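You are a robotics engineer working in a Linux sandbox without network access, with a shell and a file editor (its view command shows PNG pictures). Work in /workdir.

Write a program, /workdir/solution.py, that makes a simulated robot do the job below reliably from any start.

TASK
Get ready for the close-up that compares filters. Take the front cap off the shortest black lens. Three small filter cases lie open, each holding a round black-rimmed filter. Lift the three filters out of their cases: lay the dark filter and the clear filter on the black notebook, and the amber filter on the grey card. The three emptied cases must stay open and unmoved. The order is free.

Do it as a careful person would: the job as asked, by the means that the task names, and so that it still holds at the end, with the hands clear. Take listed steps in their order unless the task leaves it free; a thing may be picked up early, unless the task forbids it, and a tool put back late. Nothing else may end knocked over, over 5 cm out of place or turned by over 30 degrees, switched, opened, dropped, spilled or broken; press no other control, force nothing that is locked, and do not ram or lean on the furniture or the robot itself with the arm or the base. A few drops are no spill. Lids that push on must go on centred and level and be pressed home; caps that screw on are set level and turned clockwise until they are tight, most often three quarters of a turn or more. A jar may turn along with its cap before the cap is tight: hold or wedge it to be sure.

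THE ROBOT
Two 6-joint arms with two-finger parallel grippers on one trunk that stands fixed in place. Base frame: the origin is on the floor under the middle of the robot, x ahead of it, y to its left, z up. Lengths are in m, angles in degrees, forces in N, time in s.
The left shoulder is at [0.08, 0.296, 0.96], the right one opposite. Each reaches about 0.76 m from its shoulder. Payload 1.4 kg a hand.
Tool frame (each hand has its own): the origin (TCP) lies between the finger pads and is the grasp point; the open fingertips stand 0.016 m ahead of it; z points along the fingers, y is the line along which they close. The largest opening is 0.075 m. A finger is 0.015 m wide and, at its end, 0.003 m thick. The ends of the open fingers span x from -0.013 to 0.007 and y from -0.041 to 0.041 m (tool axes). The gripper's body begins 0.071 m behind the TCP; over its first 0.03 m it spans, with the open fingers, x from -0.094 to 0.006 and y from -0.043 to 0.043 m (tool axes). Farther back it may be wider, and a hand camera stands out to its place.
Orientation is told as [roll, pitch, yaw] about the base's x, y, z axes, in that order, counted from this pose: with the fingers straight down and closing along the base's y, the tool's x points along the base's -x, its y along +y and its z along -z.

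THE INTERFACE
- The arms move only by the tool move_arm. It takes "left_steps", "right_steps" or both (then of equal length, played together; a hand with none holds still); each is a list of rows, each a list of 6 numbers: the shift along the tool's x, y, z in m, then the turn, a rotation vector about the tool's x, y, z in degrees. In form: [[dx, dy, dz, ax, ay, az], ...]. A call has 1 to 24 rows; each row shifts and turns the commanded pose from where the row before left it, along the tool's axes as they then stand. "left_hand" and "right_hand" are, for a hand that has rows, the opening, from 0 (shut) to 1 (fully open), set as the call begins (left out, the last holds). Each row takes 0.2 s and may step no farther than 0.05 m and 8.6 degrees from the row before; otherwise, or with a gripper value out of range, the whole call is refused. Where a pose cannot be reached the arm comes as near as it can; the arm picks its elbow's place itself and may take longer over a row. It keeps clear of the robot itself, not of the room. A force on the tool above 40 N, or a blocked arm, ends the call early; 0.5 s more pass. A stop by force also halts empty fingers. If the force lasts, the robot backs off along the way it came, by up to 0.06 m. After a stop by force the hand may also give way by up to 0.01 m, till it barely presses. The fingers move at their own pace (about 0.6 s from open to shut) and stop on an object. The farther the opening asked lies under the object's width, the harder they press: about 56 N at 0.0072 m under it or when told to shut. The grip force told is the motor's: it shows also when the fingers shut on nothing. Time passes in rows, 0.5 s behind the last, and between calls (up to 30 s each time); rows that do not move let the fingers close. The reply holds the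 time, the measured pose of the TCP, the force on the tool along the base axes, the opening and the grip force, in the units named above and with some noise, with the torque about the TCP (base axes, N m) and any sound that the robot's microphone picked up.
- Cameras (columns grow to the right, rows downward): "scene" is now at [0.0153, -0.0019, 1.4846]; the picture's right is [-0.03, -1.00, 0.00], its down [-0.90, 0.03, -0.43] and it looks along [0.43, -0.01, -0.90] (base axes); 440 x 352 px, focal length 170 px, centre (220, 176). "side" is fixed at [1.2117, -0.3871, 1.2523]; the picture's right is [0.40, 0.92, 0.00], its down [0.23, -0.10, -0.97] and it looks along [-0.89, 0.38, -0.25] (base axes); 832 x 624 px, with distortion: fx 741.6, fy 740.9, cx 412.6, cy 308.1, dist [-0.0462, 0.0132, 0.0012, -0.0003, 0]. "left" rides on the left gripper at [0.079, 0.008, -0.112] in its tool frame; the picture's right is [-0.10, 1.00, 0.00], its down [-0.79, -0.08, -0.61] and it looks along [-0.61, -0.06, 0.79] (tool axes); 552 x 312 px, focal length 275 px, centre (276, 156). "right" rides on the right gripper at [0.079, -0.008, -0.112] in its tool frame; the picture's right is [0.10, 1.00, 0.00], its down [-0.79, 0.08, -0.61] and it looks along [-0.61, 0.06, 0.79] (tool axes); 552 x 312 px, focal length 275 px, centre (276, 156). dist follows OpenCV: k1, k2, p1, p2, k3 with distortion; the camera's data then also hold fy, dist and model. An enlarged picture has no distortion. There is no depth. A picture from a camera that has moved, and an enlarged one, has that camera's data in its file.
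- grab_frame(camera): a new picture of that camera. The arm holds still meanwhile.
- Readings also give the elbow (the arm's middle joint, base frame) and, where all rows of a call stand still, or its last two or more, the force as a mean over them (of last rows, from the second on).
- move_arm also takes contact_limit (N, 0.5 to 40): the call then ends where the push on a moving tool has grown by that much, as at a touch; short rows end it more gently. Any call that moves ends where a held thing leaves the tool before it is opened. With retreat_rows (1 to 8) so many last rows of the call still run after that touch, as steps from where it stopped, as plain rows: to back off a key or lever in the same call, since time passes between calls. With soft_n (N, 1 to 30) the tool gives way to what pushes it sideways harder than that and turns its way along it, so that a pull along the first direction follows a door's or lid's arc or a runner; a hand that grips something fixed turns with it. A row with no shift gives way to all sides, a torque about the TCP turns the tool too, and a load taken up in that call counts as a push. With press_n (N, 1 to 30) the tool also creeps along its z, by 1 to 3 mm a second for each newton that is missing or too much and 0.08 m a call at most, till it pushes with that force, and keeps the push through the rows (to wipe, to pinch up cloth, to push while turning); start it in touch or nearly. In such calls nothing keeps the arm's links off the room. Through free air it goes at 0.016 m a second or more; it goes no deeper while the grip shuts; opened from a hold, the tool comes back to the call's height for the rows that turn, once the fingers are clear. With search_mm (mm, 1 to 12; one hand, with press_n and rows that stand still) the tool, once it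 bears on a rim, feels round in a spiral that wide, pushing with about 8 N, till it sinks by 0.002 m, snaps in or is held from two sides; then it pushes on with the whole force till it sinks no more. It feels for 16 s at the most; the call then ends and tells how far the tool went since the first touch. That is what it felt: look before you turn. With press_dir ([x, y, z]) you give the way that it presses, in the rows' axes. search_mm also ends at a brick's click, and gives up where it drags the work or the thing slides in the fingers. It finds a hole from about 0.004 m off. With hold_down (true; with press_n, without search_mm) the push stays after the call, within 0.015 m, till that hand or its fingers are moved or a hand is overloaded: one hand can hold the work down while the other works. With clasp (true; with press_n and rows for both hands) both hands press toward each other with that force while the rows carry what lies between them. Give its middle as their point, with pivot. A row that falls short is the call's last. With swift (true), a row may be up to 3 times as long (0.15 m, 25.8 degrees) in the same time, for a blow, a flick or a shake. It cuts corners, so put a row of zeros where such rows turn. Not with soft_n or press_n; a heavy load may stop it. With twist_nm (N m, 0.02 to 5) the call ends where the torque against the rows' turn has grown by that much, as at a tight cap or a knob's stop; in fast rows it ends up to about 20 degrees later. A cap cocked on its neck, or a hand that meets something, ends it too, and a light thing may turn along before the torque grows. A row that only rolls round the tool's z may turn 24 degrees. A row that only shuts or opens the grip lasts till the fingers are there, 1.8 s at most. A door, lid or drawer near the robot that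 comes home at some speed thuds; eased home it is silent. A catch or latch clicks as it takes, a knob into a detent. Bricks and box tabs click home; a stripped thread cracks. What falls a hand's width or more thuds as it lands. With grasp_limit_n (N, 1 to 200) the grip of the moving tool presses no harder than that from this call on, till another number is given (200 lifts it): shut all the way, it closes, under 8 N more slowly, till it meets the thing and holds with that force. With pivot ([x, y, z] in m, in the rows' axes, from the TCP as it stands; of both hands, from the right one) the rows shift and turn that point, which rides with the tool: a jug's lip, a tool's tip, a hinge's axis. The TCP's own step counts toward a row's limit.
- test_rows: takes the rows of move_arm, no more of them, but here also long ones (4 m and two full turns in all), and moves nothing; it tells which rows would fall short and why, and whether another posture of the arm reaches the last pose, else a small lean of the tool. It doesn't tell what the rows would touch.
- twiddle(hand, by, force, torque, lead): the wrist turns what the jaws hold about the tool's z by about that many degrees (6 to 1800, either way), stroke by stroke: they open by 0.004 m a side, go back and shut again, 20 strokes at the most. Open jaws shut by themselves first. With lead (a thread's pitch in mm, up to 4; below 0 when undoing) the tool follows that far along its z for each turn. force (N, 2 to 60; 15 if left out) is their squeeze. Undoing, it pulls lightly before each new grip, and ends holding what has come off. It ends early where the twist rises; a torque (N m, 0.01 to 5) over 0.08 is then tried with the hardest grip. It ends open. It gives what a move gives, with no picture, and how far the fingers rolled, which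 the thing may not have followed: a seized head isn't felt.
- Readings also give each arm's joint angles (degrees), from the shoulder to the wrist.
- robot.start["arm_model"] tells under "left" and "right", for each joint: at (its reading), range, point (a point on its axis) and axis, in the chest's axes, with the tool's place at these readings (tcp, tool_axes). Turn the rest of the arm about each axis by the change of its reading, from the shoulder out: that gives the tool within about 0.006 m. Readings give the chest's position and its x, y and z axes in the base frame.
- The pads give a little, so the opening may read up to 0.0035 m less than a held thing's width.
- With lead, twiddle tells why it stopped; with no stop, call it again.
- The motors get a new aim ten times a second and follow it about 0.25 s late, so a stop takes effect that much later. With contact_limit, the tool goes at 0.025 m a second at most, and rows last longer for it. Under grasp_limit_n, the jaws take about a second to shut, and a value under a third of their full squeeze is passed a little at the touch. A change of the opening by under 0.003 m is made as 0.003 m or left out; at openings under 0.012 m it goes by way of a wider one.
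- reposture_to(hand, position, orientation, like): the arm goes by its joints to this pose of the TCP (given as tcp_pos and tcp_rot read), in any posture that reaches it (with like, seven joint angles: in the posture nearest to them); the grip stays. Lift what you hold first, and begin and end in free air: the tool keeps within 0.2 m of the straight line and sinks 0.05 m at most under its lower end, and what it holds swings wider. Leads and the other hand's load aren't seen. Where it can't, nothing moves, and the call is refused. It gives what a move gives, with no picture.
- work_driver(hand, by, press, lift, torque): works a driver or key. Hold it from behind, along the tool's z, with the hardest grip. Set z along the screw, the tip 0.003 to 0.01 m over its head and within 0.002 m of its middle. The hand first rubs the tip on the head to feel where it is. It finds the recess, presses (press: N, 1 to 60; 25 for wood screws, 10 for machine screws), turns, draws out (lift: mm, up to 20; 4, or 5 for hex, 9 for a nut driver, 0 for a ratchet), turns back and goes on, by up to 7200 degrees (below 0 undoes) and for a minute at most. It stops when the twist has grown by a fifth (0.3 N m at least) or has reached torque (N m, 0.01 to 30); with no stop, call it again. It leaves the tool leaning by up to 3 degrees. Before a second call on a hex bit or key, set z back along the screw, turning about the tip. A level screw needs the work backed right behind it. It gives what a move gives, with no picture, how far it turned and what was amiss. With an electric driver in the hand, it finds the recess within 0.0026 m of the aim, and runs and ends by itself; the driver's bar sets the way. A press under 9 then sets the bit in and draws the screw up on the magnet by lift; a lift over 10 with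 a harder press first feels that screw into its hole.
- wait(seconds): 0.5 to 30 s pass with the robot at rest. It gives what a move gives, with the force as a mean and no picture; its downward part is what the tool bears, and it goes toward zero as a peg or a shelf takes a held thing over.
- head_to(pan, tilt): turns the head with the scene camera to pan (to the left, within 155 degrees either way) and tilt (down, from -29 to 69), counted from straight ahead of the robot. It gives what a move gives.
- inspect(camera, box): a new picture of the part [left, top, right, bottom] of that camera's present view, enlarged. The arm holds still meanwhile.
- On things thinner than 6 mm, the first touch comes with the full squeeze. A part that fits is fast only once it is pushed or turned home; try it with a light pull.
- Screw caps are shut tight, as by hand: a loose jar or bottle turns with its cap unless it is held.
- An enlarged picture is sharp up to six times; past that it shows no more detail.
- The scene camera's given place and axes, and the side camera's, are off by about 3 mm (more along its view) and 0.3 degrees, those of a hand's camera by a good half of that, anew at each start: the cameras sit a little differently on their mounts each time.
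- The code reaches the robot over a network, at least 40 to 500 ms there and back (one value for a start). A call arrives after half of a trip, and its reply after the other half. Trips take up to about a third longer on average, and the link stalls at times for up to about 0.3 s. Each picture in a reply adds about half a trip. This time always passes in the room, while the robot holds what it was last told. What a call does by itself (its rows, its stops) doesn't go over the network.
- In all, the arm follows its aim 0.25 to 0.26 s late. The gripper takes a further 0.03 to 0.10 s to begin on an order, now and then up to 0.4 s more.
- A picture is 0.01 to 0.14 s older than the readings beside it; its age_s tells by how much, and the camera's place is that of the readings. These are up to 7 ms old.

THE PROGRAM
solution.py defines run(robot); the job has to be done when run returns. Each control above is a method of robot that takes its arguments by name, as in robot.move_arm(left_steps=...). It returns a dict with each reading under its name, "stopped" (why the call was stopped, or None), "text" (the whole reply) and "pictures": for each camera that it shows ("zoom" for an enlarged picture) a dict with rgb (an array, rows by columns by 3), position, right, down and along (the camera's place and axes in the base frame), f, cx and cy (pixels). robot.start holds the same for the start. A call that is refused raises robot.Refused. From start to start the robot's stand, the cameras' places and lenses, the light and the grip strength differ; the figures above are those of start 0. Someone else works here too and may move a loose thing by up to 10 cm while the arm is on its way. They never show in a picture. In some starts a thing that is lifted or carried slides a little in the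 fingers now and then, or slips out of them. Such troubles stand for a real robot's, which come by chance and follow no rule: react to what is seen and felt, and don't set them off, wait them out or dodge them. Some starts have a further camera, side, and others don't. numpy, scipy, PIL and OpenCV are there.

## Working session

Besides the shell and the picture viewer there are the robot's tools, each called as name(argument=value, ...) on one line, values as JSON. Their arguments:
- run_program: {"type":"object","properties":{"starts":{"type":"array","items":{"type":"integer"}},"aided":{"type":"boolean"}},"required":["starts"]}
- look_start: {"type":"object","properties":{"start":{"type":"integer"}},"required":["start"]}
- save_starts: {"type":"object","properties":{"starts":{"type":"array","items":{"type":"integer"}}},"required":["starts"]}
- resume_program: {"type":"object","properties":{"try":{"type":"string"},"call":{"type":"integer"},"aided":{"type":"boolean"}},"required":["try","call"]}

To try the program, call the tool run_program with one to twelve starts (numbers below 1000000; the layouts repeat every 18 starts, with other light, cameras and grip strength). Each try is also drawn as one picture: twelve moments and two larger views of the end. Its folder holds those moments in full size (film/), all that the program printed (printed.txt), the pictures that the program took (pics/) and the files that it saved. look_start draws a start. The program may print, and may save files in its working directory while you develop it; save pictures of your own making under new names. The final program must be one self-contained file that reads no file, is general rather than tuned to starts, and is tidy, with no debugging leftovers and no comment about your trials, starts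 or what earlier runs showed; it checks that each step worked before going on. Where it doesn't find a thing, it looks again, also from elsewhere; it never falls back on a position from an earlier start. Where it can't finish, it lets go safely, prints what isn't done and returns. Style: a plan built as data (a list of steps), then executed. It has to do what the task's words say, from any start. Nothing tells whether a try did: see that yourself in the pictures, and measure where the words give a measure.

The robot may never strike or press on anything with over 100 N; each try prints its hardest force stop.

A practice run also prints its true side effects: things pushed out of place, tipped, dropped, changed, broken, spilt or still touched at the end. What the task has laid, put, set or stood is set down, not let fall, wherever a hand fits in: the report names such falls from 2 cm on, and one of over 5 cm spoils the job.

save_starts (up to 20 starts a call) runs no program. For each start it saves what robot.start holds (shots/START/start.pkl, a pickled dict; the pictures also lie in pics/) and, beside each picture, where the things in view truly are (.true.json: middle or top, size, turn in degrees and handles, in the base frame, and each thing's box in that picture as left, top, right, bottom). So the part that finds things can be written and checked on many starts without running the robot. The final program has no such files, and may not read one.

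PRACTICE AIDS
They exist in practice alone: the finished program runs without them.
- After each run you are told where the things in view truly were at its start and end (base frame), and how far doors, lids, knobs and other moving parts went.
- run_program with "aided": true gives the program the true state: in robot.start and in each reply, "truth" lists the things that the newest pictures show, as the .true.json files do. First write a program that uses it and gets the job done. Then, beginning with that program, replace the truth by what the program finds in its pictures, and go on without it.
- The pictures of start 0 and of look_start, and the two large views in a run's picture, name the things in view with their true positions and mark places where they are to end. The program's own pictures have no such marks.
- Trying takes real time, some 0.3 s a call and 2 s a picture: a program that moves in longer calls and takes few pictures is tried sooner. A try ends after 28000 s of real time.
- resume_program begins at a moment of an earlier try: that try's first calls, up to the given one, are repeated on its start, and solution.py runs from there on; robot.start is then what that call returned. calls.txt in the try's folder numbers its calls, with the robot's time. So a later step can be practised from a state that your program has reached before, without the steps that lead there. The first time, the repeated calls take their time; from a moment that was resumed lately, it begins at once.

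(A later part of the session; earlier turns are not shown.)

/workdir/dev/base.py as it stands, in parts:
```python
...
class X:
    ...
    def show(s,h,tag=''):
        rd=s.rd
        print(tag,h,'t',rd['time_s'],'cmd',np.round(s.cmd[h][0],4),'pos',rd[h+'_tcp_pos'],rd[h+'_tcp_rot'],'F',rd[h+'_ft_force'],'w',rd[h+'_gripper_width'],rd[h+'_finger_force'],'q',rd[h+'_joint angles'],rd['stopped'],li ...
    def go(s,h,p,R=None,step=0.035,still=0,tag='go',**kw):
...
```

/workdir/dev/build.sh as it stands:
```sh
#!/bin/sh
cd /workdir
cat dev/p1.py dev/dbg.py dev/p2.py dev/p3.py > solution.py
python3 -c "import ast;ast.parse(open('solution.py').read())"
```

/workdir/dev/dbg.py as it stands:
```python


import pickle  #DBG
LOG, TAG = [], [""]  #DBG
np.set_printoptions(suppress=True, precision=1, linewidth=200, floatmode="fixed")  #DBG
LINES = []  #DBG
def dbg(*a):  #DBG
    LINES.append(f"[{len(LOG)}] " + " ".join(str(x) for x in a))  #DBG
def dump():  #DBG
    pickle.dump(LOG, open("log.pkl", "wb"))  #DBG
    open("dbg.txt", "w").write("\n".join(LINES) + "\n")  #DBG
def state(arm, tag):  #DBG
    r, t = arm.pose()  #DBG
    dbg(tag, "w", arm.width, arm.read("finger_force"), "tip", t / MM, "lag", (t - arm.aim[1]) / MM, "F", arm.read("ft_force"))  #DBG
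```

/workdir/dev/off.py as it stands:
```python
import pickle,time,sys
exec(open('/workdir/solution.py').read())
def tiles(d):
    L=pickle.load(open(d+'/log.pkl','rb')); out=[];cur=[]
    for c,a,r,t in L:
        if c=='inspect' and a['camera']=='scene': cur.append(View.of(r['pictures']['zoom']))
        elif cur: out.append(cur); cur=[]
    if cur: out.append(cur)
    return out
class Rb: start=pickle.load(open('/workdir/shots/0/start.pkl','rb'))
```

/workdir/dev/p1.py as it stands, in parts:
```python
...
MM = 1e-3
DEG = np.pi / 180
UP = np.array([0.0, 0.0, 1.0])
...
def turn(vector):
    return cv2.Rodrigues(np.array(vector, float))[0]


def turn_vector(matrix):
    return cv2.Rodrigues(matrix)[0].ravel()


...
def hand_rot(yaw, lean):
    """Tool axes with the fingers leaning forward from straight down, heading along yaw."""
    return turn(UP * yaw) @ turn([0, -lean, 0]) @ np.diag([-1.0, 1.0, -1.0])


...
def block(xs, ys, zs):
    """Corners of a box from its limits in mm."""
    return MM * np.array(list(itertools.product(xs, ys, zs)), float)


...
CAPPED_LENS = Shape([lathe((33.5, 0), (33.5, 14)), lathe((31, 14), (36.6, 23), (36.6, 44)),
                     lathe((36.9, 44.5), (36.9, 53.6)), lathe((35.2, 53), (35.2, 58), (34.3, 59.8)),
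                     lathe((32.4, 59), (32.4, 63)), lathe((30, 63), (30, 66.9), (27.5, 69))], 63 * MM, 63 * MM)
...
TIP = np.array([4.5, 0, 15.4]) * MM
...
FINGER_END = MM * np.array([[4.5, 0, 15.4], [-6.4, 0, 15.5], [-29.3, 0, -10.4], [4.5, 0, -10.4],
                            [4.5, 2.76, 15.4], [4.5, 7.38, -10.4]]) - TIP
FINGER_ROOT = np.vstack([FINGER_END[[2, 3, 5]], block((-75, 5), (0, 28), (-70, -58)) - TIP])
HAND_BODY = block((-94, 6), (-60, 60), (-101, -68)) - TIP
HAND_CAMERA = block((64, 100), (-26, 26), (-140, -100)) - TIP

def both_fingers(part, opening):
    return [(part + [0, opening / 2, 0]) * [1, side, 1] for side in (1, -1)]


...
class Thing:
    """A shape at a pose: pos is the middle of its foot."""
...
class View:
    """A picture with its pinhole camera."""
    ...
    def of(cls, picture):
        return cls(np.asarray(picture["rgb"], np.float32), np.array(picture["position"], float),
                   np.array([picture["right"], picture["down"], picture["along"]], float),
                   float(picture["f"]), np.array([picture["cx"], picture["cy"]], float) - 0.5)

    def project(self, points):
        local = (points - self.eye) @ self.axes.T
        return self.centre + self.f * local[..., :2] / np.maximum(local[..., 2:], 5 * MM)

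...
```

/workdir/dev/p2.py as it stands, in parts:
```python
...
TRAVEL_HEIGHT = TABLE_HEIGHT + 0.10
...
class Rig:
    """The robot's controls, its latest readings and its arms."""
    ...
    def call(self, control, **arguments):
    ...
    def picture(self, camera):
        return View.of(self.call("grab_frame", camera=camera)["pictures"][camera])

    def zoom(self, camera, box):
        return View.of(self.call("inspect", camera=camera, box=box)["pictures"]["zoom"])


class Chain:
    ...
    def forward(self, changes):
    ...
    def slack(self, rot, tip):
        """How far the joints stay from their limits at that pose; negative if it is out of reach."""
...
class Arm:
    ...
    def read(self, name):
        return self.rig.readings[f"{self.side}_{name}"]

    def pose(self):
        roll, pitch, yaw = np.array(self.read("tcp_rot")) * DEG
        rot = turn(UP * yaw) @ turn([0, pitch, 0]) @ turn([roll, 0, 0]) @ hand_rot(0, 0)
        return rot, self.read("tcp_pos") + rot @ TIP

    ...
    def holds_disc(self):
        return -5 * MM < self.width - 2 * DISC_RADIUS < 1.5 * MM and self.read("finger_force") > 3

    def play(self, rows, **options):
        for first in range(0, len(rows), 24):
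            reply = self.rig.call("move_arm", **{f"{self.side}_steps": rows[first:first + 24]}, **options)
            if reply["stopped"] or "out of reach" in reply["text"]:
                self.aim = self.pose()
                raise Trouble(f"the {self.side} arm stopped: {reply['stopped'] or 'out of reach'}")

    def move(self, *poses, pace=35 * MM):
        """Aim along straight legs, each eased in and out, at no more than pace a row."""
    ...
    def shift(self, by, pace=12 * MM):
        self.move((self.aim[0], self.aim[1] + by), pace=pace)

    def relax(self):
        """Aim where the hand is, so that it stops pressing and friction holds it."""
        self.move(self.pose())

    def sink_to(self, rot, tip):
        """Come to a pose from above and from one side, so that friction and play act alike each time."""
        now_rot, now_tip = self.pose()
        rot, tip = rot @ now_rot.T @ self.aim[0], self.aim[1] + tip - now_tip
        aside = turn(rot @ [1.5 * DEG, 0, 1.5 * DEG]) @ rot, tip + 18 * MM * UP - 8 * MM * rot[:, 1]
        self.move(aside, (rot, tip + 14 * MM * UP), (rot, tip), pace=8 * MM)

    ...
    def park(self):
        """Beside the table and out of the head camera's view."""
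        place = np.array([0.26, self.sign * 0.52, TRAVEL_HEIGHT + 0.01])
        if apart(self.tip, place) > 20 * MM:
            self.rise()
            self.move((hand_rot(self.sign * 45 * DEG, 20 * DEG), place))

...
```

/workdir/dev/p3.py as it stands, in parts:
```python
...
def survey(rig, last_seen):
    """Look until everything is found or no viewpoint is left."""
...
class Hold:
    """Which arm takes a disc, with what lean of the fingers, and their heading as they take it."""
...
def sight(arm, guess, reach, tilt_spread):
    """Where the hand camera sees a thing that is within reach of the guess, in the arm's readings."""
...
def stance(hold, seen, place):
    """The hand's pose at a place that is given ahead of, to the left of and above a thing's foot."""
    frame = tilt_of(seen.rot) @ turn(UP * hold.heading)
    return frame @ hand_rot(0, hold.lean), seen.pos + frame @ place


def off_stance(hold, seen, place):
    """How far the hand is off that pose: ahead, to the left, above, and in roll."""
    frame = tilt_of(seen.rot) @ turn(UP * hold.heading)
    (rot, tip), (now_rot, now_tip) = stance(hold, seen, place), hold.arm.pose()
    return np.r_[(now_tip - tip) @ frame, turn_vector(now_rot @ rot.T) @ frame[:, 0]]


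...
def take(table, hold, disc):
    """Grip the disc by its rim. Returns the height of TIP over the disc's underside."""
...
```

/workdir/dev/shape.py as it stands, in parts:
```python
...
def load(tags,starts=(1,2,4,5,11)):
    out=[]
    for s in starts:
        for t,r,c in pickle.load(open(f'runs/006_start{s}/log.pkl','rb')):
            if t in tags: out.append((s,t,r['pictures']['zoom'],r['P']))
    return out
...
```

```bash
cd /workdir && dev/build.sh && cat > /tmp/g2.py <<'EOF'
exec(open('/workdir/dev/off.py').read())
rig=Rig(Rb); Lf,Rt=rig.arms
def ik(ch,rot,tip):
    changes=np.zeros(6); r0,t0=ch.rot,ch.tip; sw=turn_vector(rot@r0.T)
    for s in np.minimum(np.arange(1,15)/8,1):
        nr,nt,J=ch.forward(changes)
        e=np.r_[t0+s*(tip-t0)-nt,turn_vector(turn(sw*s)@r0@nr.T)]
        changes+=np.linalg.solve(J.T@J+1e-5*np.eye(6),J.T@e)
    return (ch.angles+changes)/DEG,np.linalg.norm(e)
print(Lf.chain.limits.T/DEG)
for P in([.48,-.12,.9],[.48,-.17,.9],[.53,-.12,.9]):
  P=np.array(P); print(P)
  for name,arm,L,z,d in(('L hold',Lf,52,30,15),('L hold',Lf,52,80,80),('R cap',Rt,55,63,0),('R cap hi',Rt,55,110,30)):
    for h in ((-70,-80,-90,-100) if arm is Lf else (70,80,90,100)):
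      rot,tip=hand_rot(h*DEG,L*DEG),P+turn(UP*h*DEG)@[-d*MM,0,z*MM]
      q,e=ik(arm.chain,rot,tip)
      print('  ',name,h,q,round(e,4),round(arm.chain.slack(rot,tip)/DEG))
EOF
python3 /tmp/g2.py
```

```text
[[-148.0  -88.0    2.0  -88.0    2.0 -118.0]
 [ 173.0  118.0  175.0   88.0  178.0  118.0]]
[ 0.5 -0.1  0.9]
   L hold -70 [ 38.5  36.6  76.7  19.2  65.7 -20.7] 0.0 64
   L hold -80 [ 36.4  40.9  68.5  27.7  57.1 -30.4] 0.0 55
   L hold -90 [ 34.8  47.7  55.5  40.7  49.7 -41.6] 0.0 47
   L hold -100 [ 33.6  61.6  28.3  63.0  43.8 -54.7] 0.0 25
   L hold -70 [ 33.9  22.7  86.0  25.3  62.4 -24.1] 0.0 60
   L hold -80 [ 30.7  29.4  75.0  35.7  53.3 -35.6] 0.0 51
   L hold -90 [ 28.3  39.6  57.3  51.8  46.1 -48.8] 0.0 36
   L hold -100 [ 26.8  54.5  30.3  74.8  41.0 -63.8] 0.0053 -57
   R cap 70 [ 10.0  16.2  98.2  30.2  44.8 -44.9] 0.0 43
   R cap 80 [  8.7  22.8  87.6  45.0  39.1 -59.5] 0.0 37
   R cap 90 [  8.0  31.4  73.7  63.7  35.8 -76.2] 0.0 24
   R cap 100 [  7.9  42.5  55.4  85.2  35.1 -93.7] 0.0 3
   R cap hi 70 [  5.9  12.9  91.0  44.1  42.5 -49.7] 0.0 41
   R cap hi 80 [  4.6  21.9  77.6  60.7  37.5 -65.6] 0.0 27
   R cap hi 90 [  4.0  33.6  59.3  81.5  35.2 -83.1] 0.0 7
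   R cap hi 100 [   4.0   52.5   26.2  109.7   35.4 -100.3] 0.0 -22
[ 0.5 -0.2  0.9]
   L hold -70 [ 42.9  44.8  63.1  23.3  68.9 -17.5] 0.0 61
   L hold -80 [ 40.8  49.6  53.8  31.9  60.1 -26.7] 0.0 52
   L hold -90 [ 39.1  58.9  35.5  46.7  52.3 -37.1] 0.0 33
   L hold -100 [ 37.8  79.9  -6.8  76.0  45.8 -49.4] 0.0234 -57
   L hold -70 [ 39.1  29.4  76.7  26.3  66.2 -20.2] 0.0 62
   L hold -80 [ 35.9  35.9  65.4  36.1  56.7 -30.8] 0.0 52
   L hold -90 [ 33.4  47.0  45.1  52.7  48.8 -43.1] 0.0 35
   L hold -100 [ 31.5  40.6  60.3  54.0  42.8 -57.4] 0.2553 -57
   R cap 70 [  2.5  16.4  96.8  38.2  40.8 -54.2] 0.0 39
   R cap 80 [  1.6  24.0  85.0  55.0  36.6 -70.4] 0.0 33
   R cap 90 [  1.2  33.5  70.2  74.6  35.0 -87.8] 0.0 13
   R cap 100 [   1.4   44.9   51.5   95.6   35.9 -104.7] 0.0 -8
   R cap hi 70 [ -1.8  14.5  87.9  53.6  38.9 -60.2] 0.0 34
   R cap hi 80 [ -2.7  24.7  73.0  72.1  35.7 -77.4] 0.0 16
   R cap hi 90 [ -2.8  37.4  53.1  93.6  35.1 -95.0] 0.0 -6
   R cap hi 100 [  -2.4   56.6   19.5  120.9   36.9 -110.9] 0.0062 -57
[ 0.5 -0.1  0.9]
   L hold -70 [ 35.1  47.6  57.7  28.3  63.2 -23.3] 0.0 56
   L hold -80 [ 33.2  54.7  43.8  40.2  55.0 -33.2] 0.0 42
   L hold -90 [ 31.8  80.1  -7.4  73.3  48.0 -44.8] 0.009 -57
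   L hold -100 [ 30.8  89.2 -24.1  90.5  42.5 -58.3] 0.2432 -57
   L hold -70 [ 30.5  33.2  70.1  32.0  59.9 -26.9] 0.0 56
   L hold -80 [ 27.7  42.2  54.1  45.6  51.4 -38.5] 0.0 42
   L hold -90 [ 25.7  55.0  30.7  65.2  44.8 -51.9] 0.0062 -57
   L hold -100 [ 24.5  63.3  16.2  82.7  40.3 -67.2] 0.0945 -57
   R cap 70 [  8.8  27.3  82.6  35.6  44.1 -46.2] 0.0 42
   R cap 80 [  7.7  35.0  69.1  52.4  38.7 -60.9] 0.0 36
   R cap 90 [  7.2  46.4  48.7  74.8  35.6 -77.6] 0.0 13
   R cap 100 [  7.1  29.7  86.6  67.7  35.1 -94.9] 0.0124 -57
   R cap hi 70 [  5.2  24.6  75.2  48.8  42.2 -50.6] 0.0 39
   R cap hi 80 [  4.1  35.5  57.1  68.3  37.4 -66.4] 0.0 20
   R cap hi 90 [  3.5  59.4  12.9 102.7  35.2 -83.8] 0.0053 -57
   R cap hi 100 [   3.5   24.9   69.3   95.0   35.5 -101.3] 0.5152 -57
```

```bash
cd /workdir && ls runs/009_start0/film; cat dev/mont.py; cat > dev/x2.py <<'EOF'

def run(robot):
    rig = Rig(robot); L, R = rig.arms
    P = np.array([.48,-.12,.9])
    try:
        L.move((hand_rot(-80*DEG, 52*DEG), P+[0,.10,.12]))
        R.move((hand_rot(80*DEG, 55*DEG), P+[0,-.08,.12]))
        v = rig.picture("side")
        rig.zoom("side", [380, 120, 700, 400])
        rig.zoom("side", [60, 120, 400, 400])
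        rig.call("head_to", pan=-10, tilt=55)
        rig.picture("scene")
        rig.zoom("scene", [120, 80, 320, 240])
        rig.picture("left"); rig.picture("right")
    finally:
        dump()
EOF
cat dev/p1.py dev/dbg.py dev/p2.py dev/x2.py > solution.py
```

```text
00_0s.png
01_13s.png
02_29s.png
03_46s.png
04_56s.png
05_72s.png
06_83s.png
07_99s.png
08_110s.png
09_134s.png
10_150s.png
11_168s.png
import cv2,numpy as np,sys,glob
d=sys.argv[1]; ims=[]
for n in sys.argv[2:]:
    f=glob.glob(f'{d}/pics/{int(n):03d}_*.png')[0]; a=cv2.imread(f); b=np.zeros((352 if a.shape[0]>320 else 312,552,3),np.uint8); a=a[:352,:552]; b[:a.shape[0],:a.shape[1]]=a
    b=(255*(b/255.)**0.75).astype(np.uint8); cv2.putText(b,n,(3,14),0,.5,(0,0,255),1); ims.append(b)
rows=[]
for i in range(0,len(ims),2):
    p=ims[i:i+2]
    if len(p)<2: p.append(p[0]*0)
    h=max(x.shape[0] for x in p); rows.append(np.hstack([np.pad(x,((0,h-x.shape[0]),(0,0),(0,0))) for x in p]))
cv2.imwrite('/tmp/m.png',np.vstack(rows))
```

run_program(starts=[0])

```text
start 0: the program ran to its end; ended at 12 s after 10 calls; force stops 0; side effects: none; picture: runs/011_start0/film.png
truly, at the start (base frame, m): standard prime lens middle [0.48, -0.12, 0.936], turned -90.0 degrees; 58mm neutral density filter middle [0.511, 0.36, 0.907], turned 115.0 degrees; notebook middle [0.49, 0.1, 0.906], turned -90.0 degrees; 58mm UV filter middle [0.51, 0.26, 0.907], turned 55.0 degrees; 58mm warming filter middle [0.51, -0.22, 0.907], turned 115.0 degrees; plastic grey card middle [0.49, -0.34, 0.901], turned -90.0 degrees; 58mm UV filter case middle [0.51, 0.26, 0.904], turned 90.0 degrees; 58mm warming filter case middle [0.51, -0.22, 0.904], turned 90.0 degrees; standard prime rear cap middle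 [0.48, -0.12, 0.907], turned -90.0 degrees; standard lens focus ring middle [0.48, -0.12, 0.949], turned to 0.0 degrees (shut 0.0, open 110.0); standard prime front cap middle [0.48, -0.12, 0.965], turned -90.0 degrees; 58mm neutral density filter case middle [0.51, 0.36, 0.904], turned 90.0 degrees; 58mm UV filter case lid middle [0.589, 0.26, 0.905], turned to 175.0 degrees (shut 0.0, open 175.0); 58mm warming filter case lid middle [0.589, -0.22, 0.905], turned to 175.0 degrees (shut 0.0, open 175.0); 58mm neutral density filter case lid middle [0.589, 0.36, 0.905], turned to 175.0 degrees (shut 0.0, open 175.0)
truly, at the end (base frame, m): standard prime lens middle [0.48, -0.12, 0.936], turned -90.0 degrees; 58mm neutral density filter middle [0.511, 0.36, 0.907], turned 115.0 degrees; notebook middle [0.49, 0.1, 0.906], turned -90.0 degrees; 58mm UV filter middle [0.51, 0.26, 0.907], turned 55.0 degrees; 58mm warming filter middle [0.51, -0.22, 0.907], turned 115.0 degrees; plastic grey card middle [0.49, -0.34, 0.901], turned -90.0 degrees; standard prime front cap middle [0.48, -0.12, 0.965], turned -90.0 degrees; standard prime focus switch middle [0.485, -0.158, 0.931], slid to 0.0 (shut 0.0, open 0.004); standard lens focus ring middle [0.48, -0.12, 0.949], turned to 0.0 degrees (shut 0.0, open 110.0); 58mm warming filter case middle [0.51, -0.22, 0.904], turned 90.0 degrees; standard prime rear cap middle [0.48, -0.12, 0.907], turned -90.0 degrees; 58mm warming filter case lid middle [0.589, -0.22, 0.905], turned to 175.0 degrees (shut 0.0, open 175.0); 58mm UV filter case middle [0.51, 0.26, 0.904], turned 90.0 degrees; 58mm UV filter case lid middle [0.589, 0.26, 0.905], turned to 175.0 degrees (shut 0.0, open 175.0); 77mm polarizing filter case lid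 middle [0.811, -0.155, 0.923], turned to -0.0 degrees (shut 0.0, open 175.0); 77mm polarizer ring middle [0.811, -0.155, 0.92], turned to -0.0 degrees (shut 0.0, open 360.0)
truly, parts that move: standard lens focus ring turns from 0 (shut) to 110 (open) degrees: 0 at the start, 0 to 0 on the way, 0 at the end; 58mm UV filter case lid turns from 0 (shut) to 175 (open) degrees: 175 at the start, 175 to 175 on the way, 175 at the end; 58mm warming filter case lid turns from 0 (shut) to 175 (open) degrees: 175 at the start, 175 to 175 on the way, 175 at the end; 58mm neutral density filter case lid turns from 0 (shut) to 175 (open) degrees: 175 at the start, 175 to 175 on the way, 175 at the end; 77mm polarizing filter case lid turns from 0 (shut) to 175 (open) degrees: -0 at the start, -0 to -0 on the way, -0 at the end; 77mm polarizer ring turns from 0 (shut) to 360 (open) degrees: -0 at the start, -0 to -0 on the way, -0 at the end; standard prime focus switch slides from 0 (shut) to 4 (open) mm: 0 at the start, 0 to 0 on the way, 0 at the end
```

```bash
cd /workdir && ls runs/011_start0/pics; cat runs/011_start0/calls.txt | cut -c1-200; python3 - <<'EOF'
import cv2,glob,numpy as np
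fs=sorted(glob.glob('runs/011_start0/pics/0*_*.png'))
fs=[f for f in fs if '000_' not in f]
ims=[cv2.imread(f) for f in fs]
print([(f[-14:],i.shape) for f,i in zip(fs,ims)])
side=[i for f,i in zip(fs,ims) if 'side' in f][0]
z=[i for f,i in zip(fs,ims) if 'zoom' in f]
g=lambda a:(255*(a/255.)**0.6).astype(np.uint8)
cv2.imwrite('/tmp/a.png',g(side))
cv2.imwrite('/tmp/b.png',g(cv2.resize(z[2],None,fx=2,fy=2)))
EOF
```

```text
000_left.json
000_left.png
000_right.json
000_right.png
000_scene.json
000_scene.png
000_side.json
000_side.png
004_side.json
004_side.png
005_zoom.json
005_zoom.png
006_zoom.json
006_zoom.png
008_scene.json
008_scene.png
009_zoom.json
009_zoom.png
010_left.json
010_left.png
011_right.json
011_right.png
1 4.5 s move_arm
2 8.9 s move_arm
3 9.1 s grab_frame
4 9.3 s inspect
5 9.6 s inspect
6 10.9 s head_to
7 11.1 s grab_frame
8 11.4 s inspect
9 11.6 s grab_frame
10 11.8 s grab_frame
[('s/004_side.png', (624, 832, 3)), ('s/005_zoom.png', (627, 832, 3)), ('s/006_zoom.png', (627, 832, 3)), ('/008_scene.png', (352, 440, 3)), ('s/009_zoom.png', (352, 440, 3)), ('s/010_left.png', (312, 552, 3)), ('/011_right.png', (312, 552, 3))]
```

View /tmp/a.png

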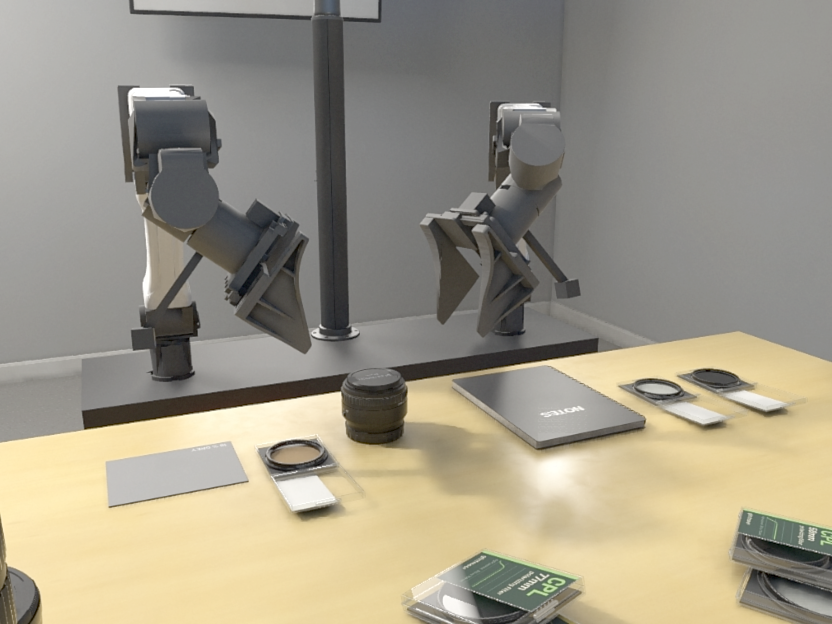

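View /tmp/b.png

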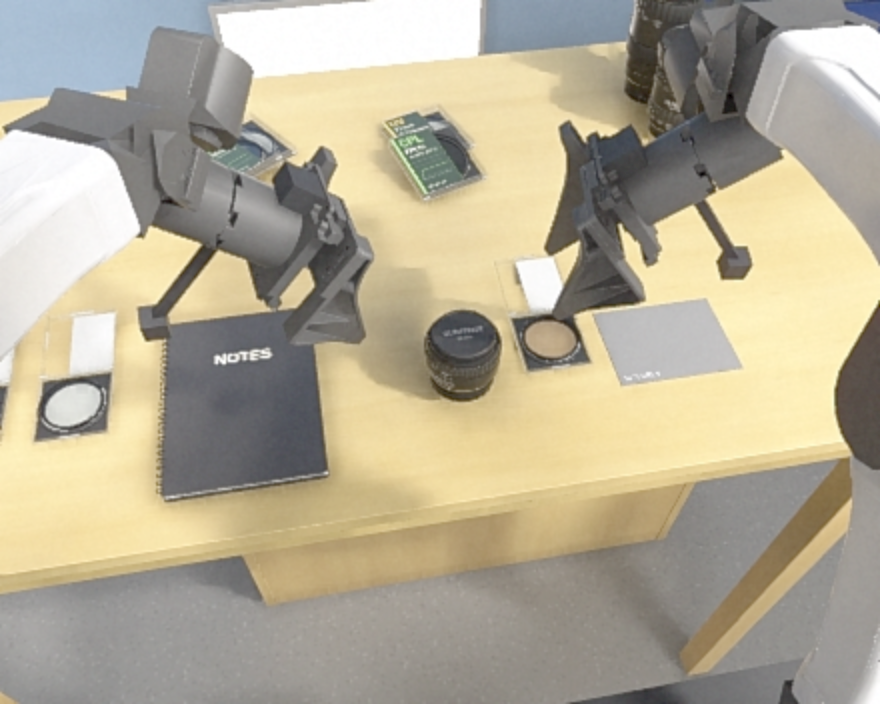

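```bash
cd /workdir && dev/build.sh && cat > /tmp/g3.py <<'EOF'
exec(open('/workdir/dev/off.py').read())
L=pickle.load(open('runs/011_start0/log.pkl','rb'))
rig=Rig(Rb); rig.readings=L[1][2]
out=[]
for k,arm in((4,rig.arms[1]),(3,rig.arms[0])):
    v=View.of(L[k][2]['pictures']['zoom']); rot,tip=arm.pose()
    im=np.ascontiguousarray((255*(v.rgb/255)**.55).astype(np.uint8)[...,::-1])
    for s in both_fingers(FINGER_END,.075)+both_fingers(FINGER_ROOT,.075)+[HAND_BODY,HAND_CAMERA]:
        p=v.project(s@rot.T+tip); cv2.polylines(im,[cv2.convexHull(p.astype(np.int32))],True,(0,0,255),1)
    out.append(im)
cv2.imwrite('/tmp/m.png',np.vstack(out))
EOF
python3 /tmp/g3.py
```

```text
(no output)
```

View /tmp/m.png

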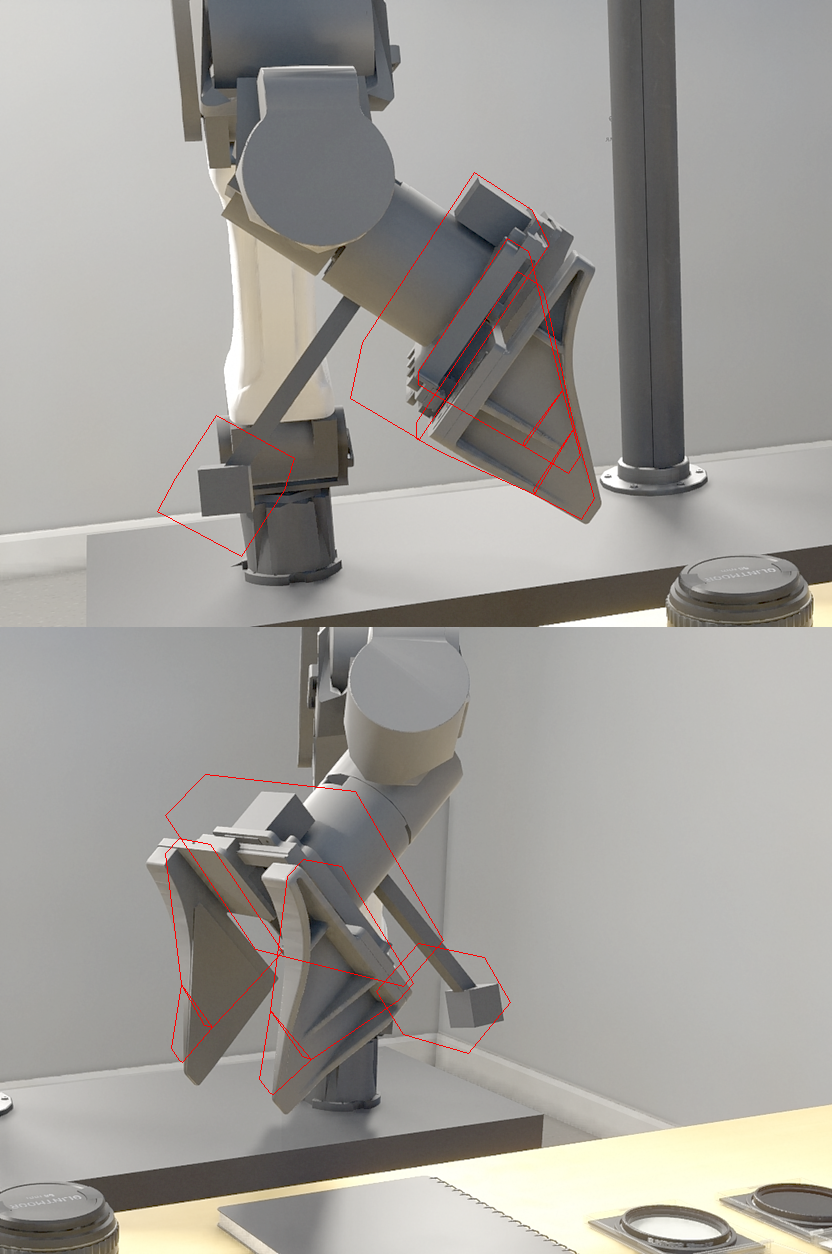

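```bash
cd /workdir && cat > /tmp/g4.py <<'EOF'
exec(open('/workdir/dev/off.py').read())
L=pickle.load(open('runs/011_start0/log.pkl','rb'))
rig=Rig(Rb); rig.readings=L[1][2]
arm=rig.arms[1]
v=View.of(L[4][2]['pictures']['zoom']); rot,tip=arm.pose()
def back(px,y):
    ray=np.r_[(np.array(px)-v.centre)/v.f,1]@v.axes
    o=(v.eye-tip)@rot; d=ray@rot
    return (o+d*(y-o[1])/d[1])/MM
print((v.eye-tip)@rot)
s=np.sign(((v.eye-tip)@rot)[1])
P={}
for n,px,y in [('tip',(585,523),.039),('tip2',(601,508),.039),('b1',(577,400),.045),('b2',(578,335),.05),('b3',(594,268),.055),('b4',(580,253),.055),('root',(430,437),.055),('rack',(553,212),0.0),('rack2',(573,230),0.0),('blk',(479,178),0.015),('lowrack',(418,417),0.03),('c1',(199,467),0.004),('c2',(199,512),.004),('c3',(247,515),0.004),('c4',(247,468),0.004)]:
    P[n]=back(px,s*y)
d=P['tip']-P['root']; a=np.arctan2(d[0],d[2]); print(a/DEG)
Rr=turn([0,-a,0])
for n in P: print(n,(Rr@(P[n]-P['tip']))[[0,2]]+[4.5,15.4])
print((arm.camera.eye+TIP)/MM)
EOF
python3 /tmp/g4.py
```

```text
[-0.2 -0.8 -0.2]
0.927518336944969
tip [ 4.5 15.4]
tip2 [-5.3 17.5]
b1 [-41.9 -21.3]
b2 [-66.9 -38.3]
b3 [-95.4 -50.1]
b4 [-97.4 -58.6]
root [  4.5 -66.5]
rack [-101.9  -70.9]
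rack2 [-100.3  -58.8]
blk [ -96.8 -107.6]
lowrack [  5.1 -72.3]
c1 [  82.2 -136.1]
c2 [ 100.2 -125.2]
c3 [  90.4 -107.1]
c4 [  71.6 -118.7]
[  79.0   -8.0 -112.7]
```

```bash
cd /workdir && python3 - <<'EOF'
import re
p='dev/p1.py'; s=open(p).read()
old=s[s.index("FINGER_ROOT = np.vstack"):s.index("def both_fingers")]
new='''FINGER_ROOT = np.vstack([FINGER_END[[2, 3, 5]], block((-64, 5), (0, 14), (-40,)) - TIP,
                         block((-64, 5), (0, 28), (-70, -58)) - TIP])
HAND_BODY = block((-100, 6), (-60, 60), (-105, -62)) - TIP
HAND_CAMERA = MM * np.array([[x, y, z] for x, z in ((82, -136), (100, -125), (90, -107), (72, -119))
                             for y in (-20, 20)]) - TIP


'''
s=s.replace(old,new); open(p,'w').write(s)
EOF
cat > dev/x3.py <<'EOF'

STIFF = np.array([80, 80, 80, 10, 10, 10.0])
def jac(arm):
    q = np.array(arm.read("joint angles"))[[0,1,3,4,5,6]] * DEG
    return arm.chain.forward(q - arm.chain.angles)[2]
def loaded(arm, pose, force):
    J = jac(arm); d = J @ (J[:3].T @ force / STIFF)
    return turn(d[3:]) @ pose[0], pose[1] + d[:3]
def rep(arm, tag, ref):
    r, t = arm.pose(); J = jac(arm)
    lag = np.r_[arm.aim[1] - t, turn_vector(arm.aim[0] @ r.T)]
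    F = np.array(arm.read("ft_force")); T = np.array(arm.read("ft_torque")) + np.cross(-r @ TIP, F)
    dbg(tag, arm.side, "w", arm.width, arm.read("finger_force"), "d", (t - ref[1]) / MM, turn_vector(r @ ref[0].T) / DEG, "F", F, "dq", np.linalg.solve(J, lag) / DEG, "tau*10", J.T @ np.r_[F, T] * 10)

def run(robot):
    rig = Rig(robot); L, R = rig.arms
    def shot():
        if "side" in robot.start["pictures"]: rig.zoom("side", [250, 250, 510, 450])
    try:
        for arm in rig.arms: arm.park()
        table = survey(rig, {})
        lens = table.lens
        cap = Hold(R, 60 * DEG, 85 * DEG)
        take(table, cap, lens)
        shot()
        hold = Hold(L, 57 * DEG, -82 * DEG); arm = L
        seen = Thing(CAPPED_LENS, lens.pos + arm.offset, arm.tilt)
        rot, tip = stance(hold, seen, np.array([-80, 0, 58]) * MM)
        arm.move((rot, np.r_[tip[:2], TRAVEL_HEIGHT]), (rot, tip))
        seen = sight(arm, seen, 25 * MM, 3 * DEG)
        near = np.array([-48, 0, 32]) * MM
        for k in range(3):
            arm.sink_to(*stance(hold, seen, near + UP * (8 * MM if k == 0 else 0)))
            seen = sight(arm, seen, 6 * MM, 1.5 * DEG)
            dbg("near", off_stance(hold, seen, near) / [MM, MM, MM, DEG])
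        shot()
        for a in (-36, -27, -19, -19):
            place = np.array([a, 0, 32]) * MM
            arm.shift(stance(hold, seen, place)[1] - arm.tip, pace=5 * MM)
            seen = sight(arm, seen, 3 * MM, 0.7 * DEG)
            dbg("in", a, off_stance(hold, seen, place) / [MM, MM, MM, DEG])
        shot()
        arm.relax()
        arm.play([[0.0] * 6], left_hand=0, grasp_limit_n=40)
        state(arm, "shut"); shot()
        refL, refR = L.pose(), R.pose()
        for f in (3, 6, 9, 12):
            L.move(loaded(L, refL, -UP * f), pace=5 * MM)
            rep(L, f"press {f}", refL); rep(R, "     ", refR)
        shot()
        R.relax(); refR = R.pose()
        for k in range(1, 13):
            r, t = loaded(R, refR, UP * 1.5 * k)
            R.move((r, t), pace=4 * MM)
            rep(R, f"pull {1.5*k}", refR); rep(L, "     ", refL)
            shot()
            if R.tip[2] - refR[1][2] > 9 * MM: break
    finally:
        dump()
EOF
cat dev/p1.py dev/dbg.py dev/p2.py dev/p3.py dev/x3.py > solution.py
```

```text
(no output)
```

run_program(starts=[0])

```text
start 0: the program crashed; ended at 84 s after 63 calls; force stops 0; side effects: prime is still touched; prime focus is still touched; picture: runs/012_start0/film.png
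truly, at the start (base frame, m): standard prime lens middle [0.48, -0.12, 0.936], turned -90.0 degrees; 58mm neutral density filter middle [0.511, 0.36, 0.907], turned 115.0 degrees; notebook middle [0.49, 0.1, 0.906], turned -90.0 degrees; 58mm UV filter middle [0.51, 0.26, 0.907], turned 55.0 degrees; 58mm warming filter middle [0.51, -0.22, 0.907], turned 115.0 degrees; plastic grey card middle [0.49, -0.34, 0.901], turned -90.0 degrees; 58mm UV filter case middle [0.51, 0.26, 0.904], turned 90.0 degrees; 58mm warming filter case middle [0.51, -0.22, 0.904], turned 90.0 degrees; standard prime rear cap middle [0.48, -0.12, 0.907], turned -90.0 degrees; standard lens focus ring middle [0.48, -0.12, 0.949], turned to 0.0 degrees (shut 0.0, open 110.0); standard prime front cap middle [0.48, -0.12, 0.965], turned -90.0 degrees; 58mm neutral density filter case middle [0.51, 0.36, 0.904], turned 90.0 degrees; 58mm UV filter case lid middle [0.589, 0.26, 0.905], turned to 175.0 degrees (shut 0.0, open 175.0); 58mm warming filter case lid middle [0.589, -0.22, 0.905], turned to 175.0 degrees (shut 0.0, open 175.0); 58mm neutral density filter case lid middle [0.589, 0.36, 0.905], turned to 175.0 degrees (shut 0.0, open 175.0)
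truly, at the end (base frame, m): standard prime lens middle [0.484, -0.124, 0.936], turned -90.0 degrees; 58mm neutral density filter middle [0.511, 0.36, 0.907], turned 115.0 degrees; notebook middle [0.49, 0.1, 0.906], turned -90.0 degrees; 58mm UV filter middle [0.51, 0.26, 0.907], turned 55.0 degrees; 58mm warming filter middle [0.51, -0.22, 0.907], turned 115.0 degrees; plastic grey card middle [0.49, -0.34, 0.901], turned -90.0 degrees; standard lens focus ring middle [0.484, -0.124, 0.949], turned to 0.0 degrees (shut 0.0, open 110.0); standard prime front cap middle [0.487, -0.116, 0.967], turned -85.0 degrees; standard prime rear cap middle [0.484, -0.124, 0.907], turned -90.0 degrees; standard prime focus switch middle [0.489, -0.161, 0.931], slid to 0.0 (shut 0.0, open 0.004); 58mm warming filter case middle [0.51, -0.22, 0.904], turned 90.0 degrees; 58mm warming filter case lid middle [0.589, -0.22, 0.905], turned to 175.0 degrees (shut 0.0, open 175.0); 77mm polarizing filter case lid middle [0.811, -0.155, 0.923], turned to -0.0 degrees (shut 0.0, open 175.0); 77mm polarizer ring middle [0.811, -0.155, 0.92], turned to -0.0 degrees (shut 0.0, open 360.0); 77mm polarizing filter middle [0.812, -0.155, 0.916], turned -56.0 degrees; 77mm polarizing filter case middle [0.813, -0.155, 0.914], turned -71.0 degrees
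truly, parts that move: standard lens focus ring turns from 0 (shut) to 110 (open) degrees: 0 at the start, 0 to 0 on the way, 0 at the end; 58mm UV filter case lid turns from 0 (shut) to 175 (open) degrees: 175 at the start, 175 to 175 on the way, 175 at the end; 58mm warming filter case lid turns from 0 (shut) to 175 (open) degrees: 175 at the start, 175 to 175 on the way, 175 at the end; 58mm neutral density filter case lid turns from 0 (shut) to 175 (open) degrees: 175 at the start, 175 to 175 on the way, 175 at the end; 77mm polarizing filter case lid turns from 0 (shut) to 175 (open) degrees: -0 at the start, -0 to -0 on the way, -0 at the end; 77mm polarizer ring turns from 0 (shut) to 360 (open) degrees: -0 at the start, -0 to -0 on the way, -0 at the end; standard prime focus switch slides from 0 (shut) to 4 (open) mm: -0 at the start, -0 to -0 on the way, 0 at the end
Traceback (most recent call last):
  File "solution.py", line 1147, in run
    R.move((r, t), pace=4 * MM)
    ~~~~~~^^^^^^^^^^^^^^^^^^^^^
  File "solution.py", line 626, in move
    self.play(rows)
    ~~~~~~~~~^^^^^^
  File "solution.py", line 610, in play
    raise Trouble(f"the {self.side} arm stopped: {reply['stopped'] or 'out of reach'}")
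<run_path>.Trouble: the right arm stopped: stopped in row 4 (right hand): the held thing left the tool; the commanded pose is now the measured one
```

```bash
cd /workdir && tail -n +14 runs/012_start0/dbg.txt; ls runs/012_start0/pics/*.png | wc -l
```

```text
[14]    fingers [ 1.5  1.0 -0.3] 0.83
[14]   sight [ 480.6 -117.4  909.4] [-0.2  0.1  0.0] 0.47
[16]    fingers [ 1.4  1.3 -0.0] 0.92
[16]   sight [ 480.2 -117.8  905.9] [ 0.4 -0.1  0.0] 0.68
[16]  hover [ 2.5 -1.0  6.6  1.3]
[18]    fingers [ 1.3  1.1 -0.3] 0.94
[18]   sight [ 480.6 -119.3  905.8] [ 0.3 -0.1  0.0] 0.77
[18]  hover [ 1.8  1.3  1.3 -0.3]
[20]    fingers [2.1 0.8 0.0] 0.94
[20]   sight [ 481.0 -120.1  905.4] [ 0.4 -0.2  0.0] 0.76
[20]  hover [ 0.9  0.7  2.5 -0.1]
[21]    down 8.6 w 0.0629 0.1 tip [ 480.1 -122.5  978.5] lag [-0.2 -0.4  0.6] F [2.2, -0.6, 1.7]
[22]    down 6.2 w 0.0629 0.0 tip [ 480.0 -122.7  976.1] lag [-0.3 -0.6  1.2] F [2.0, -0.5, 1.7]
[23]    down 3.6 w 0.0629 0.1 tip [ 480.1 -122.8  973.5] lag [-0.2 -0.7  1.6] F [2.1, -0.8, 1.1]
[24]    down 0.8 w 0.0629 0.0 tip [ 480.4 -122.7  970.7] lag [ 0.2 -0.6  1.8] F [1.0, 0.0, 1.1]
[25]    down 0.4 w 0.0629 0.0 tip [ 481.7 -122.2  970.2] lag [ 1.4 -0.1  4.3] F [2.5, -1.3, 3.2]
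[26]    down 0.2 w 0.0629 0.0 tip [ 481.4 -121.4  970.0] lag [1.1 0.6 7.1] F [3.9, -0.9, 3.1]
[27]  rest [ 0.9 -0.8  0.5 -0.9]
[28]    fingers [ 1.4  1.2 -0.3] 0.85
[28]   sight [ 480.5 -118.9  904.4] [ 0.8 -0.2 -0.0] 0.63
[29]  shut w 0.0592 16.5 tip [ 481.1 -121.1  970.4] lag [-0.3  0.3  0.3] F [-0.9, 2.2, 0.2]
[33]    fingers [-0.2  1.3  0.2] 0.62
[33]   sight [ 477.2 -129.8  919.3] [-4.0  2.0 -0.0] 0.47
[35]    fingers [ 0.0  1.5 -0.2] 0.82
[35]   sight [ 473.8 -127.7  918.1] [-5.1  1.7 -0.0] 0.51
[35] near [ 5.8  1.4 11.2 -0.1]
[37]    fingers [-0.3  1.5 -0.1] 0.84
[37]   sight [ 475.9 -125.2  918.9] [-6.5  1.6 -0.1] 0.62
[37] near [ 2.9 -3.6 -3.2 -0.4]
[39]    fingers [-0.4  1.2  0.2] 0.87
[39]   sight [ 475.3 -125.2  919.1] [-6.5  1.7 -0.1] 0.54
[39] near [0.9 1.9 2.0 0.4]
[42]    fingers [-0.0  1.4  0.0] 0.87
[42]   sight [ 473.5 -127.2  919.3] [-6.7  1.7 -0.1] 0.59
[42] in -36 [-7.6  1.5 -5.2 -0.2]
[44]    fingers [-0.4  1.4  0.1] 0.9
[44]   sight [ 472.2 -128.2  918.5] [-6.9  1.8 -0.1] 0.49
[44] in -27 [1.7 3.1 3.8 0.6]
[46]    fingers [-0.4  1.3 -0.4] 0.84
[46]   sight [ 472.3 -127.8  918.4] [-6.9  1.5 -0.1] 0.62
[46] in -19 [-0.3 -1.6 -1.3 -0.1]
[48]    fingers [-0.2  1.5 -0.4] 0.87
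[48]   sight [ 472.7 -127.6  918.3] [-6.9  1.6 -0.1] 0.6
[48] in -19 [ 1.4 -0.0  1.0  0.2]
[51] shut w 0.0705 37.1 tip [ 471.6 -106.0  949.8] lag [0.4 0.4 0.8] F [1.4, -1.2, 0.3]
[53] press 3 left w 0.0705 37.3 d [-0.1  0.4 -1.6] [0.2 0.1 0.0] F [-2.6  1.7  2.7] dq [0.0 1.1 0.8 2.5 1.1 0.1] tau*10 [  3.5 -15.4  -4.6   0.2  -4.5   0.6]
[53]       right w 0.0592 16.6 d [-0.0 -0.0 -0.0] [-0.1  0.0 -0.0] F [-1.6  0.9 -0.8] dq [-0.1  0.1 -0.1  0.1  0.1 -0.3] tau*10 [ 6.5  2.6  5.3  2.9 -1.5  0.5]
[54] press 6 left w 0.0705 36.8 d [ 0.6  1.3 -3.3] [0.5 0.4 0.3] F [-2.0  1.1  6.3] dq [0.1 2.1 1.9 4.5 2.0 0.0] tau*10 [  2.8 -33.9 -19.3  -5.1  -5.4   1.1]
[54]       right w 0.0592 16.0 d [-0.0 -0.0 -0.1] [-0.1  0.0 -0.0] F [-0.6  0.3  0.7] dq [-0.1  0.1 -0.1  0.1  0.1 -0.3] tau*10 [ 2.1 -3.0 -0.8  0.8 -1.8  0.5]
[55] press 9 left w 0.0705 37.5 d [ 0.6  0.7 -5.0] [0.6 0.8 0.0] F [-2.5  0.9  9.9] dq [0.1 2.8 3.3 6.6 3.4 0.0] tau*10 [  5.7 -54.5 -33.6 -10.7  -8.7   0.8]
[55]       right w 0.0592 16.3 d [-0.0 -0.0 -0.1] [-0.1  0.0 -0.0] F [-1.3  0.1  0.5] dq [-0.1  0.1 -0.1  0.1  0.1 -0.3] tau*10 [ 2.4 -2.5  1.1  2.0 -1.9  0.6]
[56] press 12 left w 0.0705 37.0 d [ 1.6 -1.1 -6.5] [ 0.8  1.3 -0.1] F [-3.5  3.3 13.0] dq [ 0.0  3.1  5.5  8.1  4.7 -0.2] tau*10 [  0.1 -72.3 -41.6 -12.2  -9.9  -0.3]
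[56]       right w 0.0592 16.7 d [ 1.7 -0.7  1.2] [-0.0 -0.5 -0.1] F [-0.4 -1.2  1.2] dq [ 0.1  0.1 -0.0  0.4  0.1 -0.2] tau*10 [-4.6 -4.2 -1.6  1.3 -1.0  1.2]
[59] pull 1.5 right w 0.0592 16.2 d [ 0.4 -0.4  0.2] [-0.0 -0.1 -0.1] F [-1.6  0.2 -1.5] dq [ 0.1 -0.4 -0.4 -0.3 -1.1 -0.0] tau*10 [3.2 5.7 7.8 3.6 1.0 0.7]
[59]       left w 0.0705 36.8 d [ 2.3 -1.7 -6.6] [ 0.6  1.1 -0.2] F [-3.7  2.8 13.2] dq [ 0.0  2.9  5.5  8.4  4.8 -0.2] tau*10 [  3.2 -73.2 -42.4 -12.5 -11.4   0.5]
[61] pull 3.0 right w 0.0592 16.9 d [2.5 1.5 4.6] [ 0.9 -0.8 -0.1] F [ 1.6  0.7 -1.2] dq [ 0.1 -0.5 -0.8  0.2 -1.4 -0.6] tau*10 [-0.4  6.0  0.7 -1.9  3.0 -0.1]
[61]       left w 0.0705 36.7 d [ 2.8 -1.9 -6.6] [ 0.6  1.0 -0.2] F [-3.1  2.1 12.9] dq [ 0.1  2.9  5.5  8.6  4.8 -0.1] tau*10 [  3.8 -71.8 -43.4 -13.7 -11.0   0.2]
28
```

```bash
cd /workdir && ls runs/012_start0/pics/*.png | tr '\n' ' '; cat > dev/mont2.py <<'EOF'
import cv2,numpy as np,sys,glob
d=sys.argv[1]; ims=[]; W=int(sys.argv[2]); n_col=1100//W
for n in sys.argv[3:]:
    f=glob.glob(f'{d}/pics/{int(n):03d}_*.png')[0]; a=cv2.imread(f); a=cv2.resize(a,(W,int(a.shape[0]*W/a.shape[1])),interpolation=cv2.INTER_AREA)
    b=(255*(a/255.)**0.65).astype(np.uint8); cv2.putText(b,n,(3,14),0,.5,(0,0,255),1); ims.append(b)
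rows=[]
for i in range(0,len(ims),n_col):
    p=ims[i:i+n_col]
    while len(p)<n_col: p.append(p[0]*0)
    h=max(x.shape[0] for x in p); rows.append(np.hstack([np.pad(x,((0,h-x.shape[0]),(0,0),(0,0))) for x in p]))
cv2.imwrite('/tmp/m.png',np.vstack(rows))
EOF
python3 - <<'EOF'
import pickle
L=pickle.load(open('/workdir/runs/012_start0/log.pkl','rb'))
print(L[-1][2]['text'][:1500])
EOF
```

```text
runs/012_start0/pics/000_left.png runs/012_start0/pics/000_right.png runs/012_start0/pics/000_scene.png runs/012_start0/pics/000_side.png runs/012_start0/pics/008_scene.png runs/012_start0/pics/009_zoom.png runs/012_start0/pics/010_zoom.png runs/012_start0/pics/011_zoom.png runs/012_start0/pics/017_zoom.png runs/012_start0/pics/020_zoom.png runs/012_start0/pics/022_zoom.png runs/012_start0/pics/025_zoom.png runs/012_start0/pics/034_zoom.png runs/012_start0/pics/036_zoom.png runs/012_start0/pics/040_zoom.png runs/012_start0/pics/043_zoom.png runs/012_start0/pics/045_zoom.png runs/012_start0/pics/048_zoom.png runs/012_start0/pics/049_zoom.png runs/012_start0/pics/051_zoom.png runs/012_start0/pics/053_zoom.png runs/012_start0/pics/056_zoom.png runs/012_start0/pics/058_zoom.png runs/012_start0/pics/059_zoom.png runs/012_start0/pics/062_zoom.png runs/012_start0/pics/069_zoom.png runs/012_start0/pics/072_zoom.png runs/012_start0/pics/074_zoom.png time_s: 84.1
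left_tcp_pos: [0.4742, -0.0979, 0.9597]
left_tcp_rot: [-5.9, -63.6, -77.0]
left_ft_force: [-2.0, 0.9, 0.3]
left_ft_torque: [-0.06, -0.05, -0.05]
left_gripper_width: 0.0705
left_finger_force: 36.6
left_joint angles: [33.8, 36.8, 0.0, 79.3, 11.3, 46.7, -24.7]
left_elbow: [0.208, 0.2009, 1.171]
right_tcp_pos: [0.4864, -0.1294, 0.9961]
right_tcp_rot: [-7.3, -64.0, 92.1]
right_ft_force: [2.0, -0.7, 0.1]
right_ft_torque: [0.0, 0.05, 0.06]
right_gripper_width: 0.0441
right_finger_force: 0.0
right_joint angles: [5.7, 25.2, 0.0, 83.7, 48.3, 28.2, -68.1]
right_elbow: [0.1919, -0.287, 1.1991]
right joints allow a turn about the tool's z of: [190.0, -50.0]
chest position: [0.0, -0.0002, 0.96]
chest axes: [[1.0, 0.0, 0.0], [0.0, 1.0, 0.0], [0.0, 0.0, 1.0]]
head pan, tilt: [0.0, 52.0]
stopped in row 4 (right hand): the held thing left the tool; the commanded pose is now the measured one
```

```bash
cd /workdir && python3 dev/mont2.py runs/012_start0 550 36 49 59 69 72 74 && cp /tmp/m.png /tmp/a.png && python3 dev/mont2.py runs/012_start0 550 17 25 34 40 48 58
```

```text
(no output)
```

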